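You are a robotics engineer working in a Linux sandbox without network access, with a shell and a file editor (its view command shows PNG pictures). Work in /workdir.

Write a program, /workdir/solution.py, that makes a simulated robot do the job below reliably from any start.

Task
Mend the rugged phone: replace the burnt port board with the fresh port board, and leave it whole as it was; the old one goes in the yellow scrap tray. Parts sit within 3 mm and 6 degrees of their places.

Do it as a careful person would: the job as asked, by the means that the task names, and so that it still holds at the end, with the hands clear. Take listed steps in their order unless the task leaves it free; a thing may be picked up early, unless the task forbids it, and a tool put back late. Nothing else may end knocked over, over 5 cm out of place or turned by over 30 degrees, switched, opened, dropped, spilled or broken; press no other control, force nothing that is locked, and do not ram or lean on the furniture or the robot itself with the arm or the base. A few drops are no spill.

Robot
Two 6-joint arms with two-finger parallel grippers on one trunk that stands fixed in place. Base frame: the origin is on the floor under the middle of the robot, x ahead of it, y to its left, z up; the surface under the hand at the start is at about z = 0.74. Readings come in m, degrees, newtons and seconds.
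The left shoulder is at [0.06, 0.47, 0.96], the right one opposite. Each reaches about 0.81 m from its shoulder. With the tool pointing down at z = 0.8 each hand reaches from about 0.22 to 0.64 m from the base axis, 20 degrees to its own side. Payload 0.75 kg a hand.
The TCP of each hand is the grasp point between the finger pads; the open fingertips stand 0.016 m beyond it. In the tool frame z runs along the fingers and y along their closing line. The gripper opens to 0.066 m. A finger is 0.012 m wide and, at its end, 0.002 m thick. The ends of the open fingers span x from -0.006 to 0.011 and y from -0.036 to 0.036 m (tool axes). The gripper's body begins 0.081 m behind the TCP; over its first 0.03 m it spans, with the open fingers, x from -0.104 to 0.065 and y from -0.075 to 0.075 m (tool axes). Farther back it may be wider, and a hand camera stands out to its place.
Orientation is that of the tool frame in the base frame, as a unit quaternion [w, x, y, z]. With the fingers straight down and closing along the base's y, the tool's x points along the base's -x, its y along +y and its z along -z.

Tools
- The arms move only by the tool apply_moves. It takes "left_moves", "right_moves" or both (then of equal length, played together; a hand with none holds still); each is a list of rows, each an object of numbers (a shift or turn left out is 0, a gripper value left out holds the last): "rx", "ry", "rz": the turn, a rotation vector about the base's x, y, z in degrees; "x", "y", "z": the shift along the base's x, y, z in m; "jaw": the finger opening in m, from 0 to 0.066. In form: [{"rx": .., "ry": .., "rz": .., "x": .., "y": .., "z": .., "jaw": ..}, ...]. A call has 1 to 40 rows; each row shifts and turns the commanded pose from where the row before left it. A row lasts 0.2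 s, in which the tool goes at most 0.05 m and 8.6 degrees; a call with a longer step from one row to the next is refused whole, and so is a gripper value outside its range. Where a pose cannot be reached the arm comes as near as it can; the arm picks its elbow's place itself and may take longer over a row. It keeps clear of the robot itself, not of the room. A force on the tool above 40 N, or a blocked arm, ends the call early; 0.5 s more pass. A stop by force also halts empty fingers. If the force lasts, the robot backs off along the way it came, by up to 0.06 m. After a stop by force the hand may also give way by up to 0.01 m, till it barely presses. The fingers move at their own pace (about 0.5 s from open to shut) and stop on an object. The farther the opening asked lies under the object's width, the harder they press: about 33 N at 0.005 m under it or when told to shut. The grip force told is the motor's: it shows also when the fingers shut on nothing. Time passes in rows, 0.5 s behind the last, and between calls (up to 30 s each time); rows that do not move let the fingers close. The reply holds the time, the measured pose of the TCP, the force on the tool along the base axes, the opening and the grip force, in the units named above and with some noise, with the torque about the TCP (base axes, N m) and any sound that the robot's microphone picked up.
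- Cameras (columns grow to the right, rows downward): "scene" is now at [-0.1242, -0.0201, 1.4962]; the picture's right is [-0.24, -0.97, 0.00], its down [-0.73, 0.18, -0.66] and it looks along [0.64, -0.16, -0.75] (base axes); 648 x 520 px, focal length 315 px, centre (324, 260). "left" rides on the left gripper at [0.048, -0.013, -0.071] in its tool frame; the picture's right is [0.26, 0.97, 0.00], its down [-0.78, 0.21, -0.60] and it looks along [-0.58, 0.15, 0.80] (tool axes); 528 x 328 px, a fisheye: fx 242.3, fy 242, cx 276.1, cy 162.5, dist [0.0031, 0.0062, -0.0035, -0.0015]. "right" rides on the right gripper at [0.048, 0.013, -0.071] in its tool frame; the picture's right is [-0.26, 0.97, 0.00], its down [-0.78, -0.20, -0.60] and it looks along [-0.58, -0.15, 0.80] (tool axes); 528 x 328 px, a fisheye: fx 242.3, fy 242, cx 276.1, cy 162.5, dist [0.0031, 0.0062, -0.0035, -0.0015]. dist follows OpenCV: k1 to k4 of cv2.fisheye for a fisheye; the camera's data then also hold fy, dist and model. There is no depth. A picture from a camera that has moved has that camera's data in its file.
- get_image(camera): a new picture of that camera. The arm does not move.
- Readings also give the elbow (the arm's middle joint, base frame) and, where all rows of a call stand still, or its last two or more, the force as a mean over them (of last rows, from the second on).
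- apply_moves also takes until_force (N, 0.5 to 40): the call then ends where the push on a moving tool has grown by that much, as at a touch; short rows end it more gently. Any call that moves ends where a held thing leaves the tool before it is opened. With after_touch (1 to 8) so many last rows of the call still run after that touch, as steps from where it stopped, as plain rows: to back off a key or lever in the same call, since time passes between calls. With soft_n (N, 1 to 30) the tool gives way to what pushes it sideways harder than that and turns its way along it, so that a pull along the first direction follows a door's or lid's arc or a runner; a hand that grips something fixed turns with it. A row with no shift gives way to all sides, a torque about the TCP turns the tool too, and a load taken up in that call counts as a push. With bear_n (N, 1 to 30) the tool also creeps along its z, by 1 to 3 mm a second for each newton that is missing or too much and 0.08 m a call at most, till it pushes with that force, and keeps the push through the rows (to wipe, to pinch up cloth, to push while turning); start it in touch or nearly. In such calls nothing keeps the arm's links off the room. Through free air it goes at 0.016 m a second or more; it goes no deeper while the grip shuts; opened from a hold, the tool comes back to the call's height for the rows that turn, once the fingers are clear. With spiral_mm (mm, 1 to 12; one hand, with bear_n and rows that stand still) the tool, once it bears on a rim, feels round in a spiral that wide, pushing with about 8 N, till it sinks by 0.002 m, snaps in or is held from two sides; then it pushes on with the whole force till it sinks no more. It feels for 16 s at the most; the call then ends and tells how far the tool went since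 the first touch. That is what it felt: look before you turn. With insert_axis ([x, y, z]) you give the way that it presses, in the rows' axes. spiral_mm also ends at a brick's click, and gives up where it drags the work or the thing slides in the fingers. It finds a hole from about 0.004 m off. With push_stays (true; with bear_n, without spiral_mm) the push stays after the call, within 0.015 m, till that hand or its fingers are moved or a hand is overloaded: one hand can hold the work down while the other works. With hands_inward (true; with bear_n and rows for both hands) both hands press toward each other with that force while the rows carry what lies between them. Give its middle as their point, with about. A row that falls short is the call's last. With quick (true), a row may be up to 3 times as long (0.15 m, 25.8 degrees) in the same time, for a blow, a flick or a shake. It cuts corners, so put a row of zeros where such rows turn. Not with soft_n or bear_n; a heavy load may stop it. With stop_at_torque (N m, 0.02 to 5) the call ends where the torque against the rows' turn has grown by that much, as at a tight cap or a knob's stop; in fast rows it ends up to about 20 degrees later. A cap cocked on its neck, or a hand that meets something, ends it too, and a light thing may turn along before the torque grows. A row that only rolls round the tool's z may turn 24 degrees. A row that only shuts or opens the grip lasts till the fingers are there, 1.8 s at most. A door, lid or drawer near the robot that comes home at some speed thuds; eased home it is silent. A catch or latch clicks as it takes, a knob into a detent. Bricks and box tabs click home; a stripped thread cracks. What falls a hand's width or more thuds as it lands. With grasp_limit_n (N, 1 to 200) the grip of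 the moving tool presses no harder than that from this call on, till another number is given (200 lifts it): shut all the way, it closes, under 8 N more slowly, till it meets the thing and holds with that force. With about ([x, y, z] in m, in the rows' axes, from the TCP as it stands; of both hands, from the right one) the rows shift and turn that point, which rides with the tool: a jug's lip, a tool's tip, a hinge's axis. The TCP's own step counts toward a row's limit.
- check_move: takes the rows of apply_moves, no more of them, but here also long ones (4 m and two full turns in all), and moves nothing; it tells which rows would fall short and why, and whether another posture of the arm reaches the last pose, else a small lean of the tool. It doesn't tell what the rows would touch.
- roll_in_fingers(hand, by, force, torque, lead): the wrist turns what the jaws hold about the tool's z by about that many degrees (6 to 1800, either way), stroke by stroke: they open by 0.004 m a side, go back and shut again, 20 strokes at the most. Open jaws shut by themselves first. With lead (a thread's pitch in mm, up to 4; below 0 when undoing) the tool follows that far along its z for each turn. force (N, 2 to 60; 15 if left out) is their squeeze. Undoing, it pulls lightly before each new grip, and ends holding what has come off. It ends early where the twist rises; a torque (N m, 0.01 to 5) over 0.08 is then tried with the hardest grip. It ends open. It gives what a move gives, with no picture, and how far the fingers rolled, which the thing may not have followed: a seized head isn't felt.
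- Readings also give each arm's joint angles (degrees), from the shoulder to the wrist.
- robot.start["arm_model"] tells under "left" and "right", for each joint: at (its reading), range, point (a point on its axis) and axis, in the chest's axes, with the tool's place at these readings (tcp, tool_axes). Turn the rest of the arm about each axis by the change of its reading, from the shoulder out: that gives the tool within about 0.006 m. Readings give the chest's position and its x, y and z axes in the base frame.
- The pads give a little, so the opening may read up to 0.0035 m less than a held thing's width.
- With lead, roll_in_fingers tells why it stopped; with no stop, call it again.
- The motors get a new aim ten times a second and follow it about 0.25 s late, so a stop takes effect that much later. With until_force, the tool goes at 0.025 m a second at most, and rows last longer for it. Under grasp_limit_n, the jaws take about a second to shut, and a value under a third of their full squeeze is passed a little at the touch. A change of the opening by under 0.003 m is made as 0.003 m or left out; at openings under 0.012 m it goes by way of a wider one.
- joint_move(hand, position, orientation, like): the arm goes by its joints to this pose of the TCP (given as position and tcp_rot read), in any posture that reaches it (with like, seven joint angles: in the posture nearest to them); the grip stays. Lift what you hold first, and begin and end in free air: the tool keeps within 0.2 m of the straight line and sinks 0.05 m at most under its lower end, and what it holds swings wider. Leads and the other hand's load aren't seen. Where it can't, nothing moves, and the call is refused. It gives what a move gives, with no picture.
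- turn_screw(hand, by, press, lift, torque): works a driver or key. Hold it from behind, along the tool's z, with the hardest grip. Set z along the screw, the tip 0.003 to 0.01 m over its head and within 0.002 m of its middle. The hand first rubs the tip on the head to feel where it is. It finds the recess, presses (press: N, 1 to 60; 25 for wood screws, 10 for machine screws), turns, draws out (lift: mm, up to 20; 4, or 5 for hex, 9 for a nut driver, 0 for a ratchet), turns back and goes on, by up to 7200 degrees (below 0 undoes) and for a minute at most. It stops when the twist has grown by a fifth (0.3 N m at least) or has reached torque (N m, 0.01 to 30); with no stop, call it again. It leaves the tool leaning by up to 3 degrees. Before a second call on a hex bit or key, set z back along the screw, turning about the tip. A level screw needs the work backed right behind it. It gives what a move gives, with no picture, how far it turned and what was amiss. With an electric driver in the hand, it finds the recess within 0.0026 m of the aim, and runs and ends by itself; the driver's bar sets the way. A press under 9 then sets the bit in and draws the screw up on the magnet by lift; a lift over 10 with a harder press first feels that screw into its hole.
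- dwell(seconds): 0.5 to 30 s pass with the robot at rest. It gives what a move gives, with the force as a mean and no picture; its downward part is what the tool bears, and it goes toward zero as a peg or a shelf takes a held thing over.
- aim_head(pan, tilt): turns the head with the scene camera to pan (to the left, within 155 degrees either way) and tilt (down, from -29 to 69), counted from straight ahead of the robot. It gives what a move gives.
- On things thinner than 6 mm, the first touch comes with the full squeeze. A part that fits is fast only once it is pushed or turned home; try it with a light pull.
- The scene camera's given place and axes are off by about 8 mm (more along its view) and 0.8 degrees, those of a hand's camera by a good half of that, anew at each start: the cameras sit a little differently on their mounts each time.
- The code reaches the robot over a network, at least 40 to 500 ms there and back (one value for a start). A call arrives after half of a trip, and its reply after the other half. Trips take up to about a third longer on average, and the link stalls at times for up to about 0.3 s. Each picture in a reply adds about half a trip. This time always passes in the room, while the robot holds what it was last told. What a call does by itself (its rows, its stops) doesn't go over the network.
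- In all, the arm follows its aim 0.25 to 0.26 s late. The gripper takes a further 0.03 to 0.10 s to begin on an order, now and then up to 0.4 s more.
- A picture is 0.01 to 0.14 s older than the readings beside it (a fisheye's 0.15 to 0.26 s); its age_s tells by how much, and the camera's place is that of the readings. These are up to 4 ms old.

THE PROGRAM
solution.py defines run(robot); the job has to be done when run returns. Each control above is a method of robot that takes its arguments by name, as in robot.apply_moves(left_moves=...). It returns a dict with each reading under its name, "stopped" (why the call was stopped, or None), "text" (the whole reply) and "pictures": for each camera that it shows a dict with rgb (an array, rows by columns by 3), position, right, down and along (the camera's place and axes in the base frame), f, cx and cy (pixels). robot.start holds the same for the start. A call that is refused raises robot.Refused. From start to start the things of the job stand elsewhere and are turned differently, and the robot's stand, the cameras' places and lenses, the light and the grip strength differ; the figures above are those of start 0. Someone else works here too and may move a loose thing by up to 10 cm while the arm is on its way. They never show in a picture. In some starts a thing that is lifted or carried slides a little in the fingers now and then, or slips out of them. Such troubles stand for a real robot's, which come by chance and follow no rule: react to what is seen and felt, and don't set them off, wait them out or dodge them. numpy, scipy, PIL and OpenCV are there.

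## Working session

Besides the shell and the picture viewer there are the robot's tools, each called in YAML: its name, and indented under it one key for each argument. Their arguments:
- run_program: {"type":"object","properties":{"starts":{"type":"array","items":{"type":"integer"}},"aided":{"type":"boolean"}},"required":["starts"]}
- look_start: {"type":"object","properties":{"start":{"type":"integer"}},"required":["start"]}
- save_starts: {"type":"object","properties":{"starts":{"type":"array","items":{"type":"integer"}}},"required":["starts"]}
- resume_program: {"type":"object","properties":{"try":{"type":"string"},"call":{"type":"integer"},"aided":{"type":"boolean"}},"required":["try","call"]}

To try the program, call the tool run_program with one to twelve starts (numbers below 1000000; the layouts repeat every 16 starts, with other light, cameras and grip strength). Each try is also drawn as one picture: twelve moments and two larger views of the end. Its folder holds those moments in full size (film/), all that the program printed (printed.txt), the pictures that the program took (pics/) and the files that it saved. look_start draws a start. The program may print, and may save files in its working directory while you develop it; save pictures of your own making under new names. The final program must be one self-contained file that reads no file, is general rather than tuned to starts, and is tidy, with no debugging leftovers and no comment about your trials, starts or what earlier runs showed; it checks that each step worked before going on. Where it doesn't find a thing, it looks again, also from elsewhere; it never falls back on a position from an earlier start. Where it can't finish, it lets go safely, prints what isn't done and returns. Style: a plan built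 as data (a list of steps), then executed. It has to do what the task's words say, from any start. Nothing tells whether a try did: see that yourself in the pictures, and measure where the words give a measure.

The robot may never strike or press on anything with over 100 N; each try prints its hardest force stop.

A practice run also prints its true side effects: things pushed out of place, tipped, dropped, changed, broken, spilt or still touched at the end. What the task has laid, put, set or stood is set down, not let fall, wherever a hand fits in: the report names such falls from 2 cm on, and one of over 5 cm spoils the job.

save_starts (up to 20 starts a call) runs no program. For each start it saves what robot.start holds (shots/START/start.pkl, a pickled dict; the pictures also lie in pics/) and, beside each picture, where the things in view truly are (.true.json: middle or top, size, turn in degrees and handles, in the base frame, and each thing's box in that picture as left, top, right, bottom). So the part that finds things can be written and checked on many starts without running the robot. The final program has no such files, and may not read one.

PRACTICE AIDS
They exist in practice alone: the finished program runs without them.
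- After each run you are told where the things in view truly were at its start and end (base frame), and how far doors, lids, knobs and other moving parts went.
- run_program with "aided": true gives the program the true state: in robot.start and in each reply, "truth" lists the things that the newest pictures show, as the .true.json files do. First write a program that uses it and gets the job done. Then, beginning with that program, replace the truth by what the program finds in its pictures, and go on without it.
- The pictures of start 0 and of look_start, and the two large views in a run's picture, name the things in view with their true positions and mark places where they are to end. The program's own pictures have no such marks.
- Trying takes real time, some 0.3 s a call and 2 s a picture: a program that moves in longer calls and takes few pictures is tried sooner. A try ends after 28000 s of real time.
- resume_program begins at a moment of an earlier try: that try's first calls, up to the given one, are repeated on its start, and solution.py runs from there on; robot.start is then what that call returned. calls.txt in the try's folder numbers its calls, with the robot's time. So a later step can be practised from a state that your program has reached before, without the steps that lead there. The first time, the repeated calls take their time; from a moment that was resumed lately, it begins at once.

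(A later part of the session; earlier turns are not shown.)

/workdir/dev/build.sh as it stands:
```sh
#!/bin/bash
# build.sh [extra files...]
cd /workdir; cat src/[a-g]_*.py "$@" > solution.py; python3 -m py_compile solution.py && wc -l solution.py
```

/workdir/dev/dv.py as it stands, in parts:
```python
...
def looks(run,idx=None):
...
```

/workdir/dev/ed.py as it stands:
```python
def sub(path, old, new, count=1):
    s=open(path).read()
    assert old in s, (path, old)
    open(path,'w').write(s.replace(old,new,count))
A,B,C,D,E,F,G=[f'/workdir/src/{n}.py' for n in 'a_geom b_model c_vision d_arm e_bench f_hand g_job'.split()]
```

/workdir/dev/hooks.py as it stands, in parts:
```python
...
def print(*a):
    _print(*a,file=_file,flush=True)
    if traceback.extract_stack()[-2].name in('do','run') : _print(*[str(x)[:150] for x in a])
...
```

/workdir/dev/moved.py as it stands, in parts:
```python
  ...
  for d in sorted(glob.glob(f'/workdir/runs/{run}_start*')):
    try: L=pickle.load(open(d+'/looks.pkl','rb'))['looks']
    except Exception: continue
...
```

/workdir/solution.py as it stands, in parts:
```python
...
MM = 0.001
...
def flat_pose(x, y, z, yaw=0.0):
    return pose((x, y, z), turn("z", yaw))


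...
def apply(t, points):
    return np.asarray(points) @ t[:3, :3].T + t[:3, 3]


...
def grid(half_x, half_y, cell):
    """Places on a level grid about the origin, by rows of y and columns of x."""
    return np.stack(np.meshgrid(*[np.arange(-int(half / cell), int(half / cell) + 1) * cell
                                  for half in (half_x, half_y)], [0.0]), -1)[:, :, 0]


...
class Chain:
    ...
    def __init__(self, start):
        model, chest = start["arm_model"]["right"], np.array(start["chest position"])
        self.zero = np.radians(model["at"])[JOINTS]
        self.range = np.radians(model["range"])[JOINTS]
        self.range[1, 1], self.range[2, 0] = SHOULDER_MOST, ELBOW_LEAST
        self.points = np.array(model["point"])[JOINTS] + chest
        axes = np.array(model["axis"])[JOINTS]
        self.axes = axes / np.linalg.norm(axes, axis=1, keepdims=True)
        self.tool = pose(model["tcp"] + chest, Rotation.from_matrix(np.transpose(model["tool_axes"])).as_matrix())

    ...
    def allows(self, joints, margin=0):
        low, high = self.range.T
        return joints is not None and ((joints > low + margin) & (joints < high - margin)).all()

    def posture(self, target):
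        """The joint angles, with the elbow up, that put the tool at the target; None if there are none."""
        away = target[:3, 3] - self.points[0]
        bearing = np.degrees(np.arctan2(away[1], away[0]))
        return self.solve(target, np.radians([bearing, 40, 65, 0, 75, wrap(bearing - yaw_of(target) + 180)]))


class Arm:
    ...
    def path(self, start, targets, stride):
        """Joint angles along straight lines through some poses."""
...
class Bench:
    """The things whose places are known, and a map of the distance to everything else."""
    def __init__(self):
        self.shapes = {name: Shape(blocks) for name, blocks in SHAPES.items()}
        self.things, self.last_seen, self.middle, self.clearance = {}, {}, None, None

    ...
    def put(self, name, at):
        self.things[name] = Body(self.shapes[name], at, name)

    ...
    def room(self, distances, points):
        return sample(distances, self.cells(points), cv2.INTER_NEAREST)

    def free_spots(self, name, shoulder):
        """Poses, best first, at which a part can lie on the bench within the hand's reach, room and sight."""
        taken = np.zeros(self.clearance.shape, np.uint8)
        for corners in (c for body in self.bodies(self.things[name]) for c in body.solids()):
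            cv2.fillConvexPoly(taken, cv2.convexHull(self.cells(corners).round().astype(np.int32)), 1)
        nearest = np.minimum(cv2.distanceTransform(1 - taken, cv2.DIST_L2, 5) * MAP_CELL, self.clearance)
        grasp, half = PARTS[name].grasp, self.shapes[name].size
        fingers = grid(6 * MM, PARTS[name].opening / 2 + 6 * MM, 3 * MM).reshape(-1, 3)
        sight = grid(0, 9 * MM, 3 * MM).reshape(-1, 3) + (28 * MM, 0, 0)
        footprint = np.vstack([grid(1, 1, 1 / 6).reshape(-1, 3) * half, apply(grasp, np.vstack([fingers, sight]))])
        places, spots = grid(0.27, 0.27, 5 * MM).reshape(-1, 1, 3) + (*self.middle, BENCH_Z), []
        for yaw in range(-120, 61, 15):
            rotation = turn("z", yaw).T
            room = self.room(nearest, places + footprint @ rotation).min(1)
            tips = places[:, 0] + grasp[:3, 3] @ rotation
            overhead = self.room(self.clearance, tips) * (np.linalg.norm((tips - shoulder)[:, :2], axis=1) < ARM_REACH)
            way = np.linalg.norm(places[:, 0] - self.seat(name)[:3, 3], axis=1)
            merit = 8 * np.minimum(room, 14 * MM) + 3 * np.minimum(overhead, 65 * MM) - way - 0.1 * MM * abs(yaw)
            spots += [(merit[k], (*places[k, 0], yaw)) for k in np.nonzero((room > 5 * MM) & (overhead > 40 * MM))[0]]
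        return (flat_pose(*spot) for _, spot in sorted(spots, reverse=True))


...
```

```bash
cd /workdir && cat > /tmp/spots.py <<'E'
import sys,pickle,glob
src=open('/workdir/solution.py').read()
variants={'old':src,
 'wide':src.replace('PARTS[name].opening / 2 + 6 * MM','PARTS[name].opening / 2 + 12 * MM'),
 'weight':src.replace('8 * np.minimum(room, 14 * MM)','16 * np.minimum(room, 14 * MM)')}
N={}
for k,s in variants.items():
    s=s.replace('spots += [(merit[k], (*places[k, 0], yaw))','spots += [(merit[k], (*places[k, 0], yaw), room[k], overhead[k])').replace('return (flat_pose(*spot) for _, spot in sorted(spots, reverse=True))','return [(flat_pose(*spot),r,o) for _, spot,r,o in sorted(spots, reverse=True)[:400]],len(spots)')
    N[k]={}; exec(s,N[k])
import numpy as np
seen=set()
for d in sorted(glob.glob('/workdir/runs/04[6-9]_start*')):
    n=int(d.split('start')[1])%16
    if n in seen: continue
    try: D=pickle.load(open(d+'/looks.pkl','rb'))
    except Exception: continue
    seen.add(n); L=[l for l in D['looks'] if l['held']=='cover'][0]
    for k,g in N.items():
        b=g['Bench'](); b.clearance,b.middle=D['clearance'],L['middle']
        for name,(at,_) in L['things'].items(): b.put(name,at)
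        ch=g['Chain']({'arm_model':D['model'],'chest position':[0,0,0.96]}); out=[]
        for name in('cover','battery','speaker'):
            sp,c=b.free_spots(name,ch.points[0])
            for s,r,o in sp:
                if ch.allows(ch.posture(s@g['PARTS'][name].grasp@g['inverse'](g['TIPS'])),0.03): break
            else: out.append(name+' NONE'); continue
            b.things[name].pose=s; out.append(f"{name[:3]} {((s[:2,3]-b.middle)*1000).round().astype(int)} {g['yaw_of'](s):.0f} r{r*1000:.0f} o{o*1000:.0f} n{c}")
        print(f'{n:2d} {k:6s}',' | '.join(out))
E
python3 /tmp/spots.py | cut -c1-170
```

```text
 0 old    cov [ 110 -115] -30 r16 o130 n1955 | bat [ -20 -150] -75 r14 o82 n1938 | spe [-85  20] 0 r14 o152 n5705
 0 wide   cov [ 110 -115] -30 r16 o130 n1955 | bat [ -20 -150] -75 r14 o82 n1670 | spe [-85  15] 0 r14 o152 n4872
 0 weight cov [ 110 -115] -30 r16 o130 n1955 | bat [ -20 -150] -75 r14 o82 n1938 | spe [-85  20] 0 r14 o152 n5705
 1 old    cov [ 100 -130] -30 r15 o115 n4664 | bat [ -60 -140] -90 r14 o118 n6259 | spe [-80 120] -15 r14 o66 n9026
 1 wide   cov [ 100 -130] -30 r15 o115 n4664 | bat [ -35 -150] -75 r14 o109 n5982 | spe [-75 115] -30 r10 o70 n7621
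 1 weight cov [ 100 -130] -30 r15 o115 n4664 | bat [ -60 -140] -90 r14 o118 n6259 | spe [-80 120] -15 r14 o66 n9026
 2 old    cov [   0 -155] -90 r16 o116 n7206 | bat [-110 -140] 0 r16 o128 n4293 | spe [-80  45] 0 r12 o142 n6890
 2 wide   cov [   0 -155] -90 r16 o116 n7206 | bat [-115 -140] 0 r16 o122 n4033 | spe [-80  50] 0 r11 o136 n5774
 2 weight cov [   0 -155] -90 r16 o116 n7206 | bat [-110 -140] 0 r16 o128 n4293 | spe [-80  45] 0 r12 o142 n6890
 3 old    cov [-130   25] -90 r12 o100 n1871 | bat [ -25 -150] -75 r14 o82 n4992 | spe [-105 -145] 0 r14 o124 n6025
 3 wide   cov [-130   25] -90 r12 o100 n1871 | bat [ -25 -150] -75 r14 o82 n4785 | spe [-105 -155] 0 r14 o112 n5686
 3 weight cov [-130   25] -90 r12 o100 n1871 | bat [ -25 -150] -75 r14 o82 n4992 | spe [-105 -145] 0 r14 o124 n6025
 4 old    cov [-130   25] -90 r10 o100 n5601 | bat [ 100 -115] -15 r16 o148 n10229 | spe [-80  95] 0 r10 o90 n14071
 4 wide   cov [-130   25] -90 r10 o100 n5601 | bat [  95 -120] -15 r16 o141 n9871 | spe [-80 100] -15 r10 o86 n13160
 4 weight cov [ 100 -130] -30 r15 o138 n5601 | bat [-125   25] -90 r16 o102 n5589 | spe [-90  75] -90 r13 o110 n12285
 5 old    cov [ 105 -120] -30 r15 o138 n4834 | bat [-100   35] -15 r6 o133 n5711 | spe [-80 115] 0 r14 o70 n13306
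 5 wide   cov [ 105 -120] -30 r15 o138 n4834 | bat [-100   35] -15 r6 o133 n5428 | spe [-80 120] 0 r14 o66 n12518
 5 weight cov [ 105 -120] -30 r15 o138 n4834 | bat [ -25 -150] -75 r14 o114 n5711 | spe [-85  60] 0 r16 o126 n10746
10 old    cov [ 100 -130] -30 r15 o108 n1852 | bat [ -35 -150] -75 r14 o88 n2932 | spe [-85  60] 0 r16 o126 n5974
10 wide   cov [ 100 -130] -30 r15 o108 n1852 | bat [ -35 -150] -75 r14 o88 n2728 | spe [-85  60] 0 r16 o126 n5106
10 weight cov [ 100 -130] -30 r15 o108 n1852 | bat [ -35 -150] -75 r14 o88 n2932 | spe [-85  60] 0 r16 o126 n5974
11 old    cov [-130  115] -105 r14 o68 n331 | bat [ 100 -105] 0 r17 o98 n963 | spe [-85  30] 0 r16 o156 n1970
11 wide   cov [-130  115] -105 r14 o68 n331 | bat [ 100 -110] 0 r17 o92 n818 | spe [-85  25] 0 r16 o156 n1548
11 weight cov [-130  115] -105 r14 o68 n331 | bat [ 100 -105] 0 r17 o98 n963 | spe [-85  30] 0 r16 o156 n1970
 6 old    cov [   0 -155] -90 r16 o66 n471 | bat [-125   20] -90 r14 o102 n303 | spe [-80  70] 0 r9 o116 n2696
 6 wide   cov [   0 -155] -90 r16 o66 n471 | bat [-120   25] -90 r9 o106 n190 | spe [ -85 -150] 0 r14 o72 n2438
 6 weight cov [   0 -155] -90 r16 o66 n471 | bat [-125   20] -90 r14 o102 n303 | spe [-80  70] 0 r9 o116 n2696
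 7 old    cov [   0 -155] -90 r16 o90 n2083 | bat [-120   20] -90 r12 o104 n722 | spe [-80  75] 0 r12 o112 n4825
 7 wide   cov [   0 -155] -90 r16 o90 n2083 | bat [-100   35] -15 r6 o132 n528 | spe [-80 110] 0 r10 o78 n4541
 7 weight cov [   0 -155] -90 r16 o90 n2083 | bat [-120   20] -90 r12 o104 n722 | spe [-90  75] -75 r14 o112 n4825
 8 old    cov [ 100 -125] -30 r14 o111 n3007 | bat [ -35 -150] -75 r14 o98 n3429 | spe [-85   0] 0 r13 o152 n6861
 8 wide   cov [ 100 -125] -30 r14 o111 n3007 | bat [ -35 -150] -75 r14 o98 n3128 | spe [-80  -5] 0 r10 o156 n5960
 8 weight cov [ 100 -125] -30 r14 o111 n3007 | bat [ -35 -150] -75 r14 o98 n3429 | spe [-85   0] 0 r13 o152 n6861
 9 old    cov [ 110 -115] -30 r16 o101 n436 | bat [-85 130] -75 r12 o60 n293 | spe [-85   5] 15 r13 o152 n2775
 9 wide   cov [ 110 -115] -30 r16 o101 n436 | bat [-85 130] -75 r12 o60 n167 | spe [-85   5] 15 r13 o152 n2278
 9 weight cov [ 110 -115] -30 r16 o101 n436 | bat [-90 135] -75 r14 o54 n293 | spe [-90   0] -105 r14 o146 n2694
12 old    cov [-130   25] -90 r12 o99 n408 | bat [ 100 -100] 0 r14 o90 n1863 | spe [-70 120] -45 r12 o66 n6435
12 wide   cov [-130   25] -90 r12 o99 n408 | bat [ 105 -105] 0 r17 o85 n1538 | spe [-70 120] -45 r12 o66 n6022
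12 weight cov [-130   25] -90 r12 o99 n408 | bat [ 100 -100] 0 r14 o90 n1863 | spe [-70 120] -45 r12 o66 n6435
13 old    cov [ 110 -105] 0 r14 o139 n2500 | bat [-120   20] -90 r12 o106 n3606 | spe [-85  75] 15 r14 o112 n11575
13 wide   cov [ 110 -105] 0 r14 o139 n2500 | bat [-100   35] -15 r6 o134 n3221 | spe [-70 120] -45 r14 o68 n11403
13 weight cov [ 110 -105] 0 r14 o139 n2500 | bat [-120   20] -90 r12 o106 n3606 | spe [-85  75] 15 r14 o112 n11575
14 old    cov [ 100 -130] -30 r15 o99 n1235 | bat [-80 125] -60 r10 o66 n2369 | spe [-80  60] 0 r12 o126 n9000
14 wide   cov [ 100 -130] -30 r15 o99 n1235 | bat [ -35 -150] -75 r14 o84 n2113 | spe [-85  65] 0 r14 o122 n5579
14 weight cov [ 100 -130] -30 r15 o99 n1235 | bat [ -35 -150] -75 r14 o84 n2369 | spe [-85  65] 0 r14 o122 n6394
15 old    cov [  95 -135] -30 r14 o87 n319 | bat [-125   20] -90 r13 o101 n176 | spe [-85  65] -90 r10 o120 n2452
15 wide   cov [  95 -135] -30 r14 o87 n319 | bat [-120   20] -90 r8 o105 n84 | spe [-75  75] 0 r6 o109 n2046
15 weight cov [  95 -135] -30 r14 o87 n319 | bat [-125   20] -90 r13 o101 n176 | spe [-85  65] -90 r10 o120 n2452
```

```bash
cd /workdir && python3 - <<'E'
exec(open('dev/ed.py').read())
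sub(E,'merit = 8 * np.minimum(room, 14 * MM)','merit = 16 * np.minimum(room, 14 * MM)')
E
dev/build.sh; cat > dev/jumps.py <<'E'
"""Things moved by someone else, and the room round them afterwards."""
import sys,glob,pickle,numpy as np,cv2
sys.path.insert(0,'/workdir')
from solution import *
KEY={'fresh port board':'fresh board','burnt port board':'burnt board','speaker module':'speaker','large battery':'battery','orange back cover':'cover','yellow scrap tray':'tray','board rest':'board rest','rugged phone':'phone'}
S=Bench().shapes
def poly(name,c,yaw):
    x,y,w,l=S[name].blocks[0,:4]; 
    P=grid(w/2,l/2,0.001).reshape(-1,3); return apply(flat_pose(c[0],c[1],0,yaw),P)[:,:2]
from scipy.spatial import cKDTree
for d in sorted(glob.glob('/workdir/runs/0[2-9]*_start*')):
    if d.split('/')[-1][:3] in('046','047','048'): continue
    try: L=pickle.load(open(d+'/looks.pkl','rb'))['looks']
    except Exception: continue
    last={}; held={}
    for i,l in enumerate(L):
        if l.get('held'): held[l['held']]=i
        for t in l.get('truth') or []:
            if t['name'] in KEY and 'centre' in t:
                n=KEY[t['name']]; c=np.array(t['centre'])
                if n in last and np.linalg.norm((c-last[n][0])[:2])>0.008 and held.get(n,-1)<last[n][1]:
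                    P=poly(n,c,t['yaw']); near=[]
                    for m,(cc,_,yy) in last.items():
                        if m!=n: near.append((cKDTree(poly('holder' if m=='phone' else m,cc,yy)).query(P)[0].min()*1000,m))
                    print(d.split('/')[-1],n,last[n][0],'->',c,'yaw',last[n][2],t['yaw'],'L',i,l['tag'],'nearest %.0f %s'%min(near))
                last[n]=(c,i,t['yaw'])
E
python3 dev/jumps.py | cut -c1-190; grep -l "isn't where" runs/*/printed.txt | tr '\n' ' '
```

```text
1489 solution.py
030_start16 fresh board [ 0.359 -0.068  0.757] -> [ 0.361 -0.081  0.753] yaw -150.0 -149.0 L 47 take nearest 0 board rest
032_start18 phone [ 0.498 -0.133  0.766] -> [ 0.489 -0.13   0.762] yaw -178.0 -170.0 L 38 find nearest 0 burnt board
032_start23 speaker [ 0.41  -0.059  0.744] -> [ 0.415 -0.005  0.744] yaw 119.0 119.0 L 54 take nearest 29 phone
035_start29 battery [ 0.381 -0.166  0.745] -> [ 0.342 -0.177  0.745] yaw 90.0 90.0 L 66 take nearest 12 tray
035_start29 tray [ 0.35  -0.257  0.752] -> [ 0.351 -0.265  0.752] yaw -179.0 -178.0 L 71 take nearest 0 burnt board
036_start32 battery [ 0.471 -0.285  0.745] -> [ 0.419 -0.304  0.745] yaw 105.0 105.0 L 66 take nearest 35 tray
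036_start37 cover [ 0.6   -0.261  0.751] -> [ 0.579 -0.304  0.751] yaw 149.0 144.0 L 77 take nearest 20 phone
036_start38 cover [ 0.499 -0.115  0.773] -> [ 0.491 -0.117  0.773] yaw -177.0 -167.0 L 12 take nearest 0 phone
036_start38 cover [ 0.491 -0.117  0.773] -> [ 0.482 -0.122  0.773] yaw -167.0 -157.0 L 19 take nearest 0 phone
036_start41 battery [ 0.392 -0.01   0.745] -> [0.332 0.017 0.745] yaw -120.0 -120.0 L 54 take nearest 28 board rest
049_start63 battery [ 0.376 -0.114  0.745] -> [ 0.322 -0.121  0.745] yaw 89.0 89.0 L 45 take nearest 17 tray
runs/030_start16/printed.txt runs/032_start18/printed.txt runs/032_start23/printed.txt runs/035_start29/printed.txt runs/036_start32/printed.txt runs/036_start37/printed.txt runs/036_start38/printed.txt runs/036_start41/printed.txt runs/046_start1/printed.txt runs/046_start5/printed.txt runs/047_start7/printed.txt runs/048_start12/printed.txt runs/049_start63/printed.txt runs/050_start68/printed.txt runs/050_start69/printed.txt 
```

run_program:
  starts: [76,77,78,79,80,81,82,83,84,85,86,87]

```text
start 76: the program ran to its end; ended at 429 s after 302 calls; force stops 0; side effects: none; picture: runs/051_start76/film.png
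truly, at the start (base frame, m): fresh port board middle [0.344, -0.019, 0.756], turned 169.0 degrees; orange back cover middle [0.5, -0.116, 0.768], turned -180.0 degrees; yellow scrap tray top [0.35, -0.205, 0.744], turned -180.0 degrees; board rest middle [0.344, -0.019, 0.746], turned 169.0 degrees; yellow scrap tray middle [0.35, -0.205, 0.752], turned -180.0 degrees; rugged phone middle [0.5, -0.135, 0.759], turned -180.0 degrees; leaflet middle [0.545, -0.433, 0.873], turned -174.0 degrees
truly, at the end (base frame, m): fresh port board middle [0.5, -0.073, 0.761], turned -180.0 degrees; orange back cover middle [0.5, -0.116, 0.768], turned -180.0 degrees; burnt port board middle [0.349, -0.205, 0.748], turned 179.0 degrees; yellow scrap tray top [0.35, -0.205, 0.744], turned -180.0 degrees; yellow scrap tray middle [0.35, -0.205, 0.752], turned -180.0 degrees; board rest middle [0.344, -0.019, 0.746], turned 169.0 degrees; rugged phone middle [0.5, -0.135, 0.759], turned -180.0 degrees; leaflet middle [0.545, -0.433, 0.873], turned -174.0 degrees
The phone is mended, and the burnt board lies in the tray.

start 77: the program ran to its end; ended at 462 s after 301 calls; force stops 0; side effects: none; picture: runs/051_start77/film.png
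truly, at the start (base frame, m): fresh port board middle [0.333, -0.074, 0.756], turned 155.0 degrees; orange back cover middle [0.5, -0.166, 0.768], turned 180.0 degrees; yellow scrap tray top [0.35, -0.255, 0.744], turned -180.0 degrees; leaflet middle [0.501, -0.518, 0.873], turned 178.0 degrees; board rest middle [0.333, -0.074, 0.746], turned 155.0 degrees; rugged phone middle [0.5, -0.185, 0.759], turned 180.0 degrees; yellow scrap tray middle [0.35, -0.255, 0.752], turned -180.0 degrees
truly, at the end (base frame, m): fresh port board middle [0.499, -0.123, 0.761], turned 180.0 degrees; orange back cover middle [0.5, -0.166, 0.768], turned -180.0 degrees; burnt port board middle [0.348, -0.256, 0.748], turned 180.0 degrees; yellow scrap tray top [0.35, -0.255, 0.744], turned -180.0 degrees; yellow scrap tray middle [0.35, -0.255, 0.752], turned -180.0 degrees; board rest middle [0.333, -0.074, 0.746], turned 155.0 degrees; rugged phone middle [0.5, -0.185, 0.759], turned 180.0 degrees; leaflet middle [0.501, -0.518, 0.873], turned 178.0 degrees
The phone is mended, and the burnt board lies in the tray.

start 78: the program ran to its end; ended at 430 s after 298 calls; force stops 0; side effects: none; picture: runs/051_start78/film.png
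truly, at the start (base frame, m): fresh port board middle [0.328, -0.08, 0.756], turned -174.0 degrees; orange back cover middle [0.5, -0.116, 0.768], turned 180.0 degrees; yellow scrap tray top [0.35, -0.205, 0.744], turned -180.0 degrees; leaflet middle [0.517, -0.459, 0.873], turned -179.0 degrees; yellow scrap tray middle [0.35, -0.205, 0.752], turned -180.0 degrees; board rest middle [0.328, -0.08, 0.746], turned -174.0 degrees; rugged phone middle [0.5, -0.135, 0.759], turned 180.0 degrees
truly, at the end (base frame, m): fresh port board middle [0.5, -0.073, 0.761], turned -180.0 degrees; orange back cover middle [0.5, -0.116, 0.768], turned -180.0 degrees; burnt port board middle [0.347, -0.206, 0.748], turned 179.0 degrees; yellow scrap tray top [0.35, -0.205, 0.744], turned -180.0 degrees; board rest middle [0.328, -0.08, 0.746], turned -174.0 degrees; yellow scrap tray middle [0.35, -0.205, 0.752], turned -180.0 degrees; rugged phone middle [0.5, -0.135, 0.759], turned -180.0 degrees; leaflet middle [0.517, -0.459, 0.873], turned -179.0 degrees
put the battery back: the battery isn't where it was
The phone is mended, and the burnt board lies in the tray.

start 79: the program ran to its end; ended at 409 s after 300 calls; force stops 0; side effects: none; picture: runs/051_start79/film.png
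truly, at the start (base frame, m): fresh port board middle [0.343, -0.038, 0.756], turned -164.0 degrees; orange back cover middle [0.5, -0.116, 0.768], turned -180.0 degrees; yellow scrap tray top [0.35, -0.205, 0.744], turned -180.0 degrees; yellow scrap tray middle [0.35, -0.205, 0.752], turned -180.0 degrees; rugged phone middle [0.5, -0.135, 0.759], turned -180.0 degrees; leaflet middle [0.521, -0.443, 0.873], turned 168.0 degrees; board rest middle [0.343, -0.038, 0.746], turned -164.0 degrees
truly, at the end (base frame, m): fresh port board middle [0.5, -0.073, 0.761], turned -179.0 degrees; orange back cover middle [0.5, -0.116, 0.768], turned -180.0 degrees; burnt port board middle [0.351, -0.206, 0.748], turned 180.0 degrees; yellow scrap tray top [0.35, -0.205, 0.744], turned -180.0 degrees; board rest middle [0.343, -0.038, 0.746], turned -164.0 degrees; yellow scrap tray middle [0.35, -0.205, 0.752], turned -180.0 degrees; rugged phone middle [0.5, -0.135, 0.759], turned -180.0 degrees; leaflet middle [0.521, -0.443, 0.873], turned 168.0 degrees
The phone is mended, and the burnt board lies in the tray.

start 80: the program ran to its end; ended at 405 s after 296 calls; force stops 0; side effects: none; picture: runs/051_start80/film.png
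truly, at the start (base frame, m): fresh port board middle [0.36, -0.071, 0.756], turned -150.0 degrees; orange back cover middle [0.5, -0.116, 0.768], turned 180.0 degrees; yellow scrap tray top [0.35, -0.205, 0.744], turned -180.0 degrees; board rest middle [0.36, -0.071, 0.746], turned -150.0 degrees; leaflet middle [0.529, -0.468, 0.873], turned 174.0 degrees; rugged phone middle [0.5, -0.135, 0.759], turned 180.0 degrees; yellow scrap tray middle [0.35, -0.205, 0.752], turned -180.0 degrees
truly, at the end (base frame, m): fresh port board middle [0.5, -0.073, 0.761], turned -180.0 degrees; orange back cover middle [0.5, -0.116, 0.768], turned 180.0 degrees; burnt port board middle [0.349, -0.206, 0.748], turned 180.0 degrees; yellow scrap tray top [0.35, -0.205, 0.744], turned 180.0 degrees; board rest middle [0.36, -0.071, 0.746], turned -150.0 degrees; yellow scrap tray middle [0.35, -0.205, 0.752], turned 180.0 degrees; rugged phone middle [0.5, -0.135, 0.759], turned 180.0 degrees; leaflet middle [0.529, -0.468, 0.873], turned 174.0 degrees
The phone is mended, and the burnt board lies in the tray.

start 81: the program ran to its end; ended at 464 s after 291 calls; force stops 0; side effects: none; picture: runs/051_start81/film.png
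truly, at the start (base frame, m): fresh port board middle [0.348, -0.057, 0.756], turned 169.0 degrees; orange back cover middle [0.5, -0.116, 0.768], turned -180.0 degrees; yellow scrap tray top [0.37, -0.181, 0.744], turned 174.0 degrees; board rest middle [0.348, -0.057, 0.746], turned 169.0 degrees; yellow scrap tray middle [0.37, -0.181, 0.752], turned 174.0 degrees; rugged phone middle [0.5, -0.135, 0.759], turned -180.0 degrees; leaflet middle [0.505, -0.464, 0.873], turned -175.0 degrees
truly, at the end (base frame, m): fresh port board middle [0.5, -0.073, 0.761], turned 180.0 degrees; orange back cover middle [0.5, -0.116, 0.768], turned -180.0 degrees; burnt port board middle [0.369, -0.181, 0.748], turned 174.0 degrees; yellow scrap tray top [0.37, -0.181, 0.744], turned 174.0 degrees; board rest middle [0.348, -0.057, 0.746], turned 169.0 degrees; yellow scrap tray middle [0.37, -0.181, 0.752], turned 174.0 degrees; rugged phone middle [0.5, -0.135, 0.759], turned -180.0 degrees; leaflet middle [0.505, -0.464, 0.873], turned -175.0 degrees
The phone is mended, and the burnt board lies in the tray.

start 82: the program ran to its end; ended at 390 s after 285 calls; force stops 0; side effects: none; picture: runs/051_start82/film.png
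truly, at the start (base frame, m): fresh port board middle [0.354, -0.047, 0.756], turned -153.0 degrees; orange back cover middle [0.5, -0.116, 0.768], turned 180.0 degrees; yellow scrap tray top [0.357, -0.163, 0.744], turned -176.0 degrees; board rest middle [0.354, -0.047, 0.746], turned -153.0 degrees; leaflet middle [0.527, -0.493, 0.873], turned -174.0 degrees; yellow scrap tray middle [0.357, -0.163, 0.752], turned -176.0 degrees; rugged phone middle [0.5, -0.135, 0.759], turned 180.0 degrees
truly, at the end (base frame, m): fresh port board middle [0.5, -0.073, 0.761], turned 180.0 degrees; orange back cover middle [0.5, -0.116, 0.768], turned -180.0 degrees; burnt port board middle [0.356, -0.166, 0.748], turned -177.0 degrees; yellow scrap tray top [0.356, -0.166, 0.744], turned -178.0 degrees; yellow scrap tray middle [0.356, -0.166, 0.752], turned -178.0 degrees; board rest middle [0.354, -0.047, 0.746], turned -153.0 degrees; rugged phone middle [0.5, -0.135, 0.759], turned -180.0 degrees; leaflet middle [0.527, -0.493, 0.873], turned -174.0 degrees
The phone is mended, and the burnt board lies in the tray.

start 83: the program ran to its end; ended at 444 s after 324 calls; force stops 0; side effects: none; picture: runs/051_start83/film.png
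truly, at the start (base frame, m): fresh port board middle [0.418, -0.067, 0.756], turned 163.0 degrees; orange back cover middle [0.55, -0.166, 0.768], turned 180.0 degrees; yellow scrap tray top [0.4, -0.255, 0.744], turned -180.0 degrees; board rest middle [0.418, -0.067, 0.746], turned 163.0 degrees; leaflet middle [0.571, -0.526, 0.873], turned -172.0 degrees; yellow scrap tray middle [0.4, -0.255, 0.752], turned -180.0 degrees; rugged phone middle [0.55, -0.185, 0.759], turned 180.0 degrees
truly, at the end (base frame, m): fresh port board middle [0.55, -0.123, 0.761], turned -180.0 degrees; orange back cover middle [0.55, -0.166, 0.768], turned -180.0 degrees; burnt port board middle [0.399, -0.257, 0.748], turned 180.0 degrees; yellow scrap tray top [0.4, -0.255, 0.744], turned -180.0 degrees; yellow scrap tray middle [0.4, -0.255, 0.752], turned -180.0 degrees; board rest middle [0.418, -0.067, 0.746], turned 163.0 degrees; rugged phone middle [0.55, -0.185, 0.759], turned -180.0 degrees; leaflet middle [0.571, -0.526, 0.873], turned -172.0 degrees
The phone is mended, and the burnt board lies in the tray.

start 84: the program ran to its end; ended at 407 s after 303 calls; force stops 0; side effects: none; picture: runs/051_start84/film.png
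truly, at the start (base frame, m): fresh port board middle [0.337, -0.024, 0.756], turned 173.0 degrees; orange back cover middle [0.5, -0.116, 0.768], turned -180.0 degrees; yellow scrap tray top [0.35, -0.205, 0.744], turned -180.0 degrees; board rest middle [0.337, -0.024, 0.746], turned 173.0 degrees; yellow scrap tray middle [0.35, -0.205, 0.752], turned -180.0 degrees; rugged phone middle [0.5, -0.135, 0.759], turned -180.0 degrees; leaflet middle [0.515, -0.483, 0.873], turned 176.0 degrees
truly, at the end (base frame, m): fresh port board middle [0.5, -0.073, 0.761], turned 180.0 degrees; orange back cover middle [0.5, -0.116, 0.768], turned -180.0 degrees; burnt port board middle [0.351, -0.206, 0.748], turned 180.0 degrees; yellow scrap tray top [0.35, -0.205, 0.744], turned -180.0 degrees; yellow scrap tray middle [0.35, -0.205, 0.752], turned -180.0 degrees; board rest middle [0.337, -0.024, 0.746], turned 173.0 degrees; rugged phone middle [0.5, -0.135, 0.759], turned -180.0 degrees; leaflet middle [0.515, -0.483, 0.873], turned 176.0 degrees
The phone is mended, and the burnt board lies in the tray.

start 85: the program ran to its end; ended at 422 s after 304 calls; force stops 0; side effects: none; picture: runs/051_start85/film.png
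truly, at the start (base frame, m): fresh port board middle [0.331, -0.048, 0.756], turned -148.0 degrees; orange back cover middle [0.5, -0.116, 0.768], turned 180.0 degrees; yellow scrap tray top [0.35, -0.205, 0.744], turned -180.0 degrees; board rest middle [0.331, -0.048, 0.746], turned -148.0 degrees; yellow scrap tray middle [0.35, -0.205, 0.752], turned -180.0 degrees; rugged phone middle [0.5, -0.135, 0.759], turned 180.0 degrees; leaflet middle [0.522, -0.489, 0.873], turned -179.0 degrees
truly, at the end (base frame, m): fresh port board middle [0.5, -0.073, 0.761], turned -180.0 degrees; orange back cover middle [0.5, -0.116, 0.768], turned -180.0 degrees; burnt port board middle [0.349, -0.205, 0.748], turned 180.0 degrees; yellow scrap tray top [0.35, -0.205, 0.744], turned -180.0 degrees; board rest middle [0.331, -0.048, 0.746], turned -148.0 degrees; yellow scrap tray middle [0.35, -0.205, 0.752], turned -180.0 degrees; rugged phone middle [0.5, -0.135, 0.759], turned -180.0 degrees; leaflet middle [0.522, -0.489, 0.873], turned -179.0 degrees
The phone is mended, and the burnt board lies in the tray.

start 86: the program ran to its end; ended at 378 s after 297 calls; force stops 0; side effects: none; picture: runs/051_start86/film.png
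truly, at the start (base frame, m): fresh port board middle [0.357, -0.029, 0.756], turned -152.0 degrees; orange back cover middle [0.5, -0.116, 0.768], turned -180.0 degrees; yellow scrap tray top [0.35, -0.205, 0.744], turned -180.0 degrees; board rest middle [0.357, -0.029, 0.746], turned -152.0 degrees; rugged phone middle [0.5, -0.135, 0.759], turned -180.0 degrees; yellow scrap tray middle [0.35, -0.205, 0.752], turned -180.0 degrees; leaflet middle [0.492, -0.446, 0.873], turned -180.0 degrees
truly, at the end (base frame, m): fresh port board middle [0.5, -0.072, 0.761], turned -180.0 degrees; orange back cover middle [0.5, -0.115, 0.768], turned -180.0 degrees; burnt port board middle [0.35, -0.205, 0.748], turned 179.0 degrees; yellow scrap tray top [0.35, -0.205, 0.744], turned -180.0 degrees; yellow scrap tray middle [0.35, -0.205, 0.752], turned -180.0 degrees; board rest middle [0.357, -0.029, 0.746], turned -152.0 degrees; rugged phone middle [0.5, -0.135, 0.759], turned -180.0 degrees; leaflet middle [0.492, -0.446, 0.873], turned -180.0 degrees
The phone is mended, and the burnt board lies in the tray.

start 87: the program ran to its end; ended at 329 s after 181 calls; force stops 0; side effects: none; picture: runs/051_start87/film.png
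truly, at the start (base frame, m): fresh port board middle [0.329, -0.042, 0.756], turned -175.0 degrees; orange back cover middle [0.5, -0.116, 0.768], turned 180.0 degrees; yellow scrap tray top [0.35, -0.205, 0.744], turned -180.0 degrees; board rest middle [0.329, -0.042, 0.746], turned -175.0 degrees; rugged phone middle [0.5, -0.135, 0.759], turned 180.0 degrees; yellow scrap tray middle [0.35, -0.205, 0.752], turned -180.0 degrees; leaflet middle [0.536, -0.478, 0.873], turned 173.0 degrees
truly, at the end (base frame, m): fresh port board middle [0.329, -0.042, 0.756], turned -175.0 degrees; speaker module middle [0.386, -0.073, 0.744], turned 121.0 degrees; large battery middle [0.38, -0.116, 0.745], turned 90.0 degrees; orange back cover middle [0.503, -0.292, 0.751], turned 90.0 degrees; burnt port board middle [0.5, -0.073, 0.761], turned -180.0 degrees; yellow scrap tray top [0.35, -0.205, 0.744], turned -180.0 degrees; board rest middle [0.329, -0.042, 0.746], turned -175.0 degrees; yellow scrap tray middle [0.35, -0.205, 0.752], turned -180.0 degrees; rugged phone middle [0.5, -0.135, 0.759], turned -180.0 degrees; leaflet middle [0.536, -0.478, 0.873], turned 173.0 degrees
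take the speaker out: the speaker slipped out of the fingers
take the speaker out: the speaker isn't where it was
take the speaker out: the speaker isn't where it was
take the speaker out: the speaker isn't where it was
take the speaker out: the speaker isn't where it was
Not done: take the speaker out; put the burnt board in the tray; put the fresh board in; put the speaker back; put the battery back; press the cover home; draw the hand away.
```

```bash
cd /workdir && d=runs/051_start87; ls $d/pics/*_right.png | tail -44 | xargs -n1 basename | tr '\n' ' '; grep -n get_image $d/calls.txt | tail -44 | cut -d: -f2 | cut -d' ' -f1,2 | tr '\n' ';'; python3 - <<'E'
import glob,cv2,numpy as np
fs=sorted(glob.glob('/workdir/runs/051_start87/pics/*_right.png'))[-42:-22]
T=[]
for f in fs:
    im=cv2.imread(f)[::-1,::-1][:,54:474].copy(); cv2.putText(im,f.split('/')[-1][:3],(5,18),0,0.6,(0,255,255),2); T.append(im)
cv2.imwrite('/workdir/pics/s1.png',np.vstack([np.hstack(T[i:i+4]) for i in range(0,len(T),4)]))
E
```

```text
029_right.png 032_right.png 039_right.png 056_right.png 061_right.png 064_right.png 066_right.png 070_right.png 074_right.png 076_right.png 079_right.png 081_right.png 094_right.png 097_right.png 102_right.png 105_right.png 107_right.png 111_right.png 114_right.png 117_right.png 119_right.png 121_right.png 129_right.png 132_right.png 142_right.png 146_right.png 148_right.png 152_right.png 154_right.png 161_right.png 164_right.png 167_right.png 170_right.png 172_right.png 179_right.png 182_right.png 186_right.png 189_right.png 191_right.png 198_right.png 201_right.png 204_right.png 207_right.png 209_right.png 23 43.2;25 46.1;31 55.2;44 75.3;48 85.7;50 88.8;52 91.7;55 96.6;58 105.1;60 108.3;62 111.0;64 113.8;75 131.1;77 134.4;81 144.8;83 148.2;85 151.3;88 156.2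;91 161.3;93 164.6;95 167.1;97 169.9;104 180.4;106 183.6;115 202.7;118 209.4;120 212.8;123 218.6;125 221.9;131 232.7;134 239.8;136 242.9;139 248.7;141 252.0;147 263.2;150 270.3;153 275.4;156 281.2;158 284.6;164 295.7;167 302.8;169 306.0;172 311.8;174 315.2;
```

View /workdir/pics/s1.png

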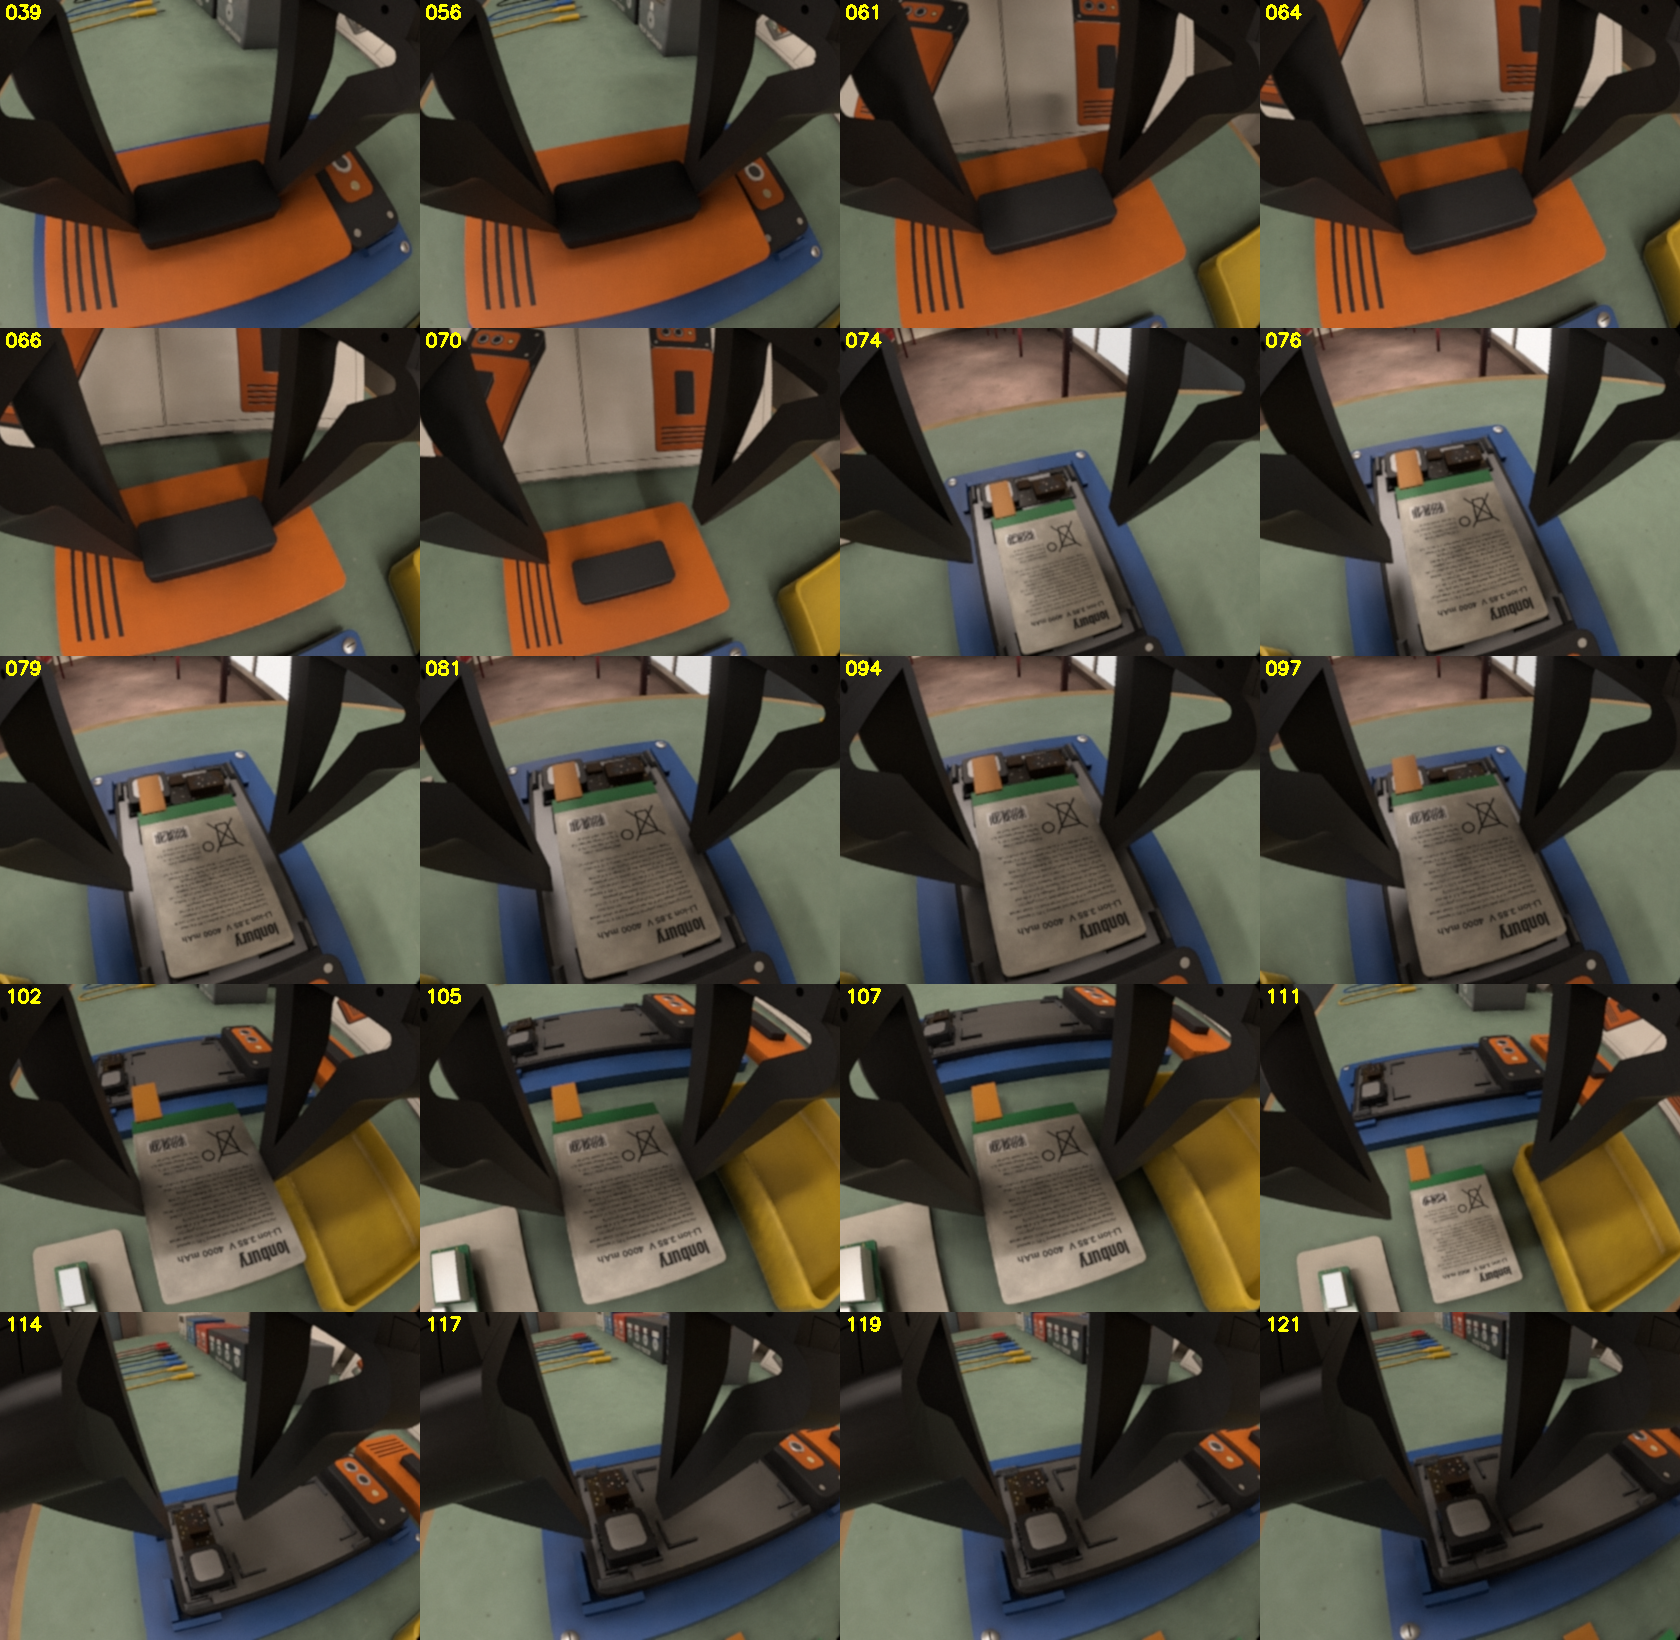

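```bash
cd /workdir && python3 - <<'E'
import glob,cv2,numpy as np
fs=[f'/workdir/runs/051_start87/pics/{n}_right.png' for n in (129,132,142,146,148,152,154,161,164)]
T=[]
for f in fs:
    im=cv2.imread(f)[::-1,::-1].copy(); cv2.putText(im,f.split('/')[-1][:3],(5,18),0,0.6,(0,255,255),2); T.append(im)
cv2.imwrite('/workdir/pics/s1.png',np.vstack([np.hstack(T[i:i+3]) for i in range(0,len(T),3)]))
E
```

```text
(no output)
```

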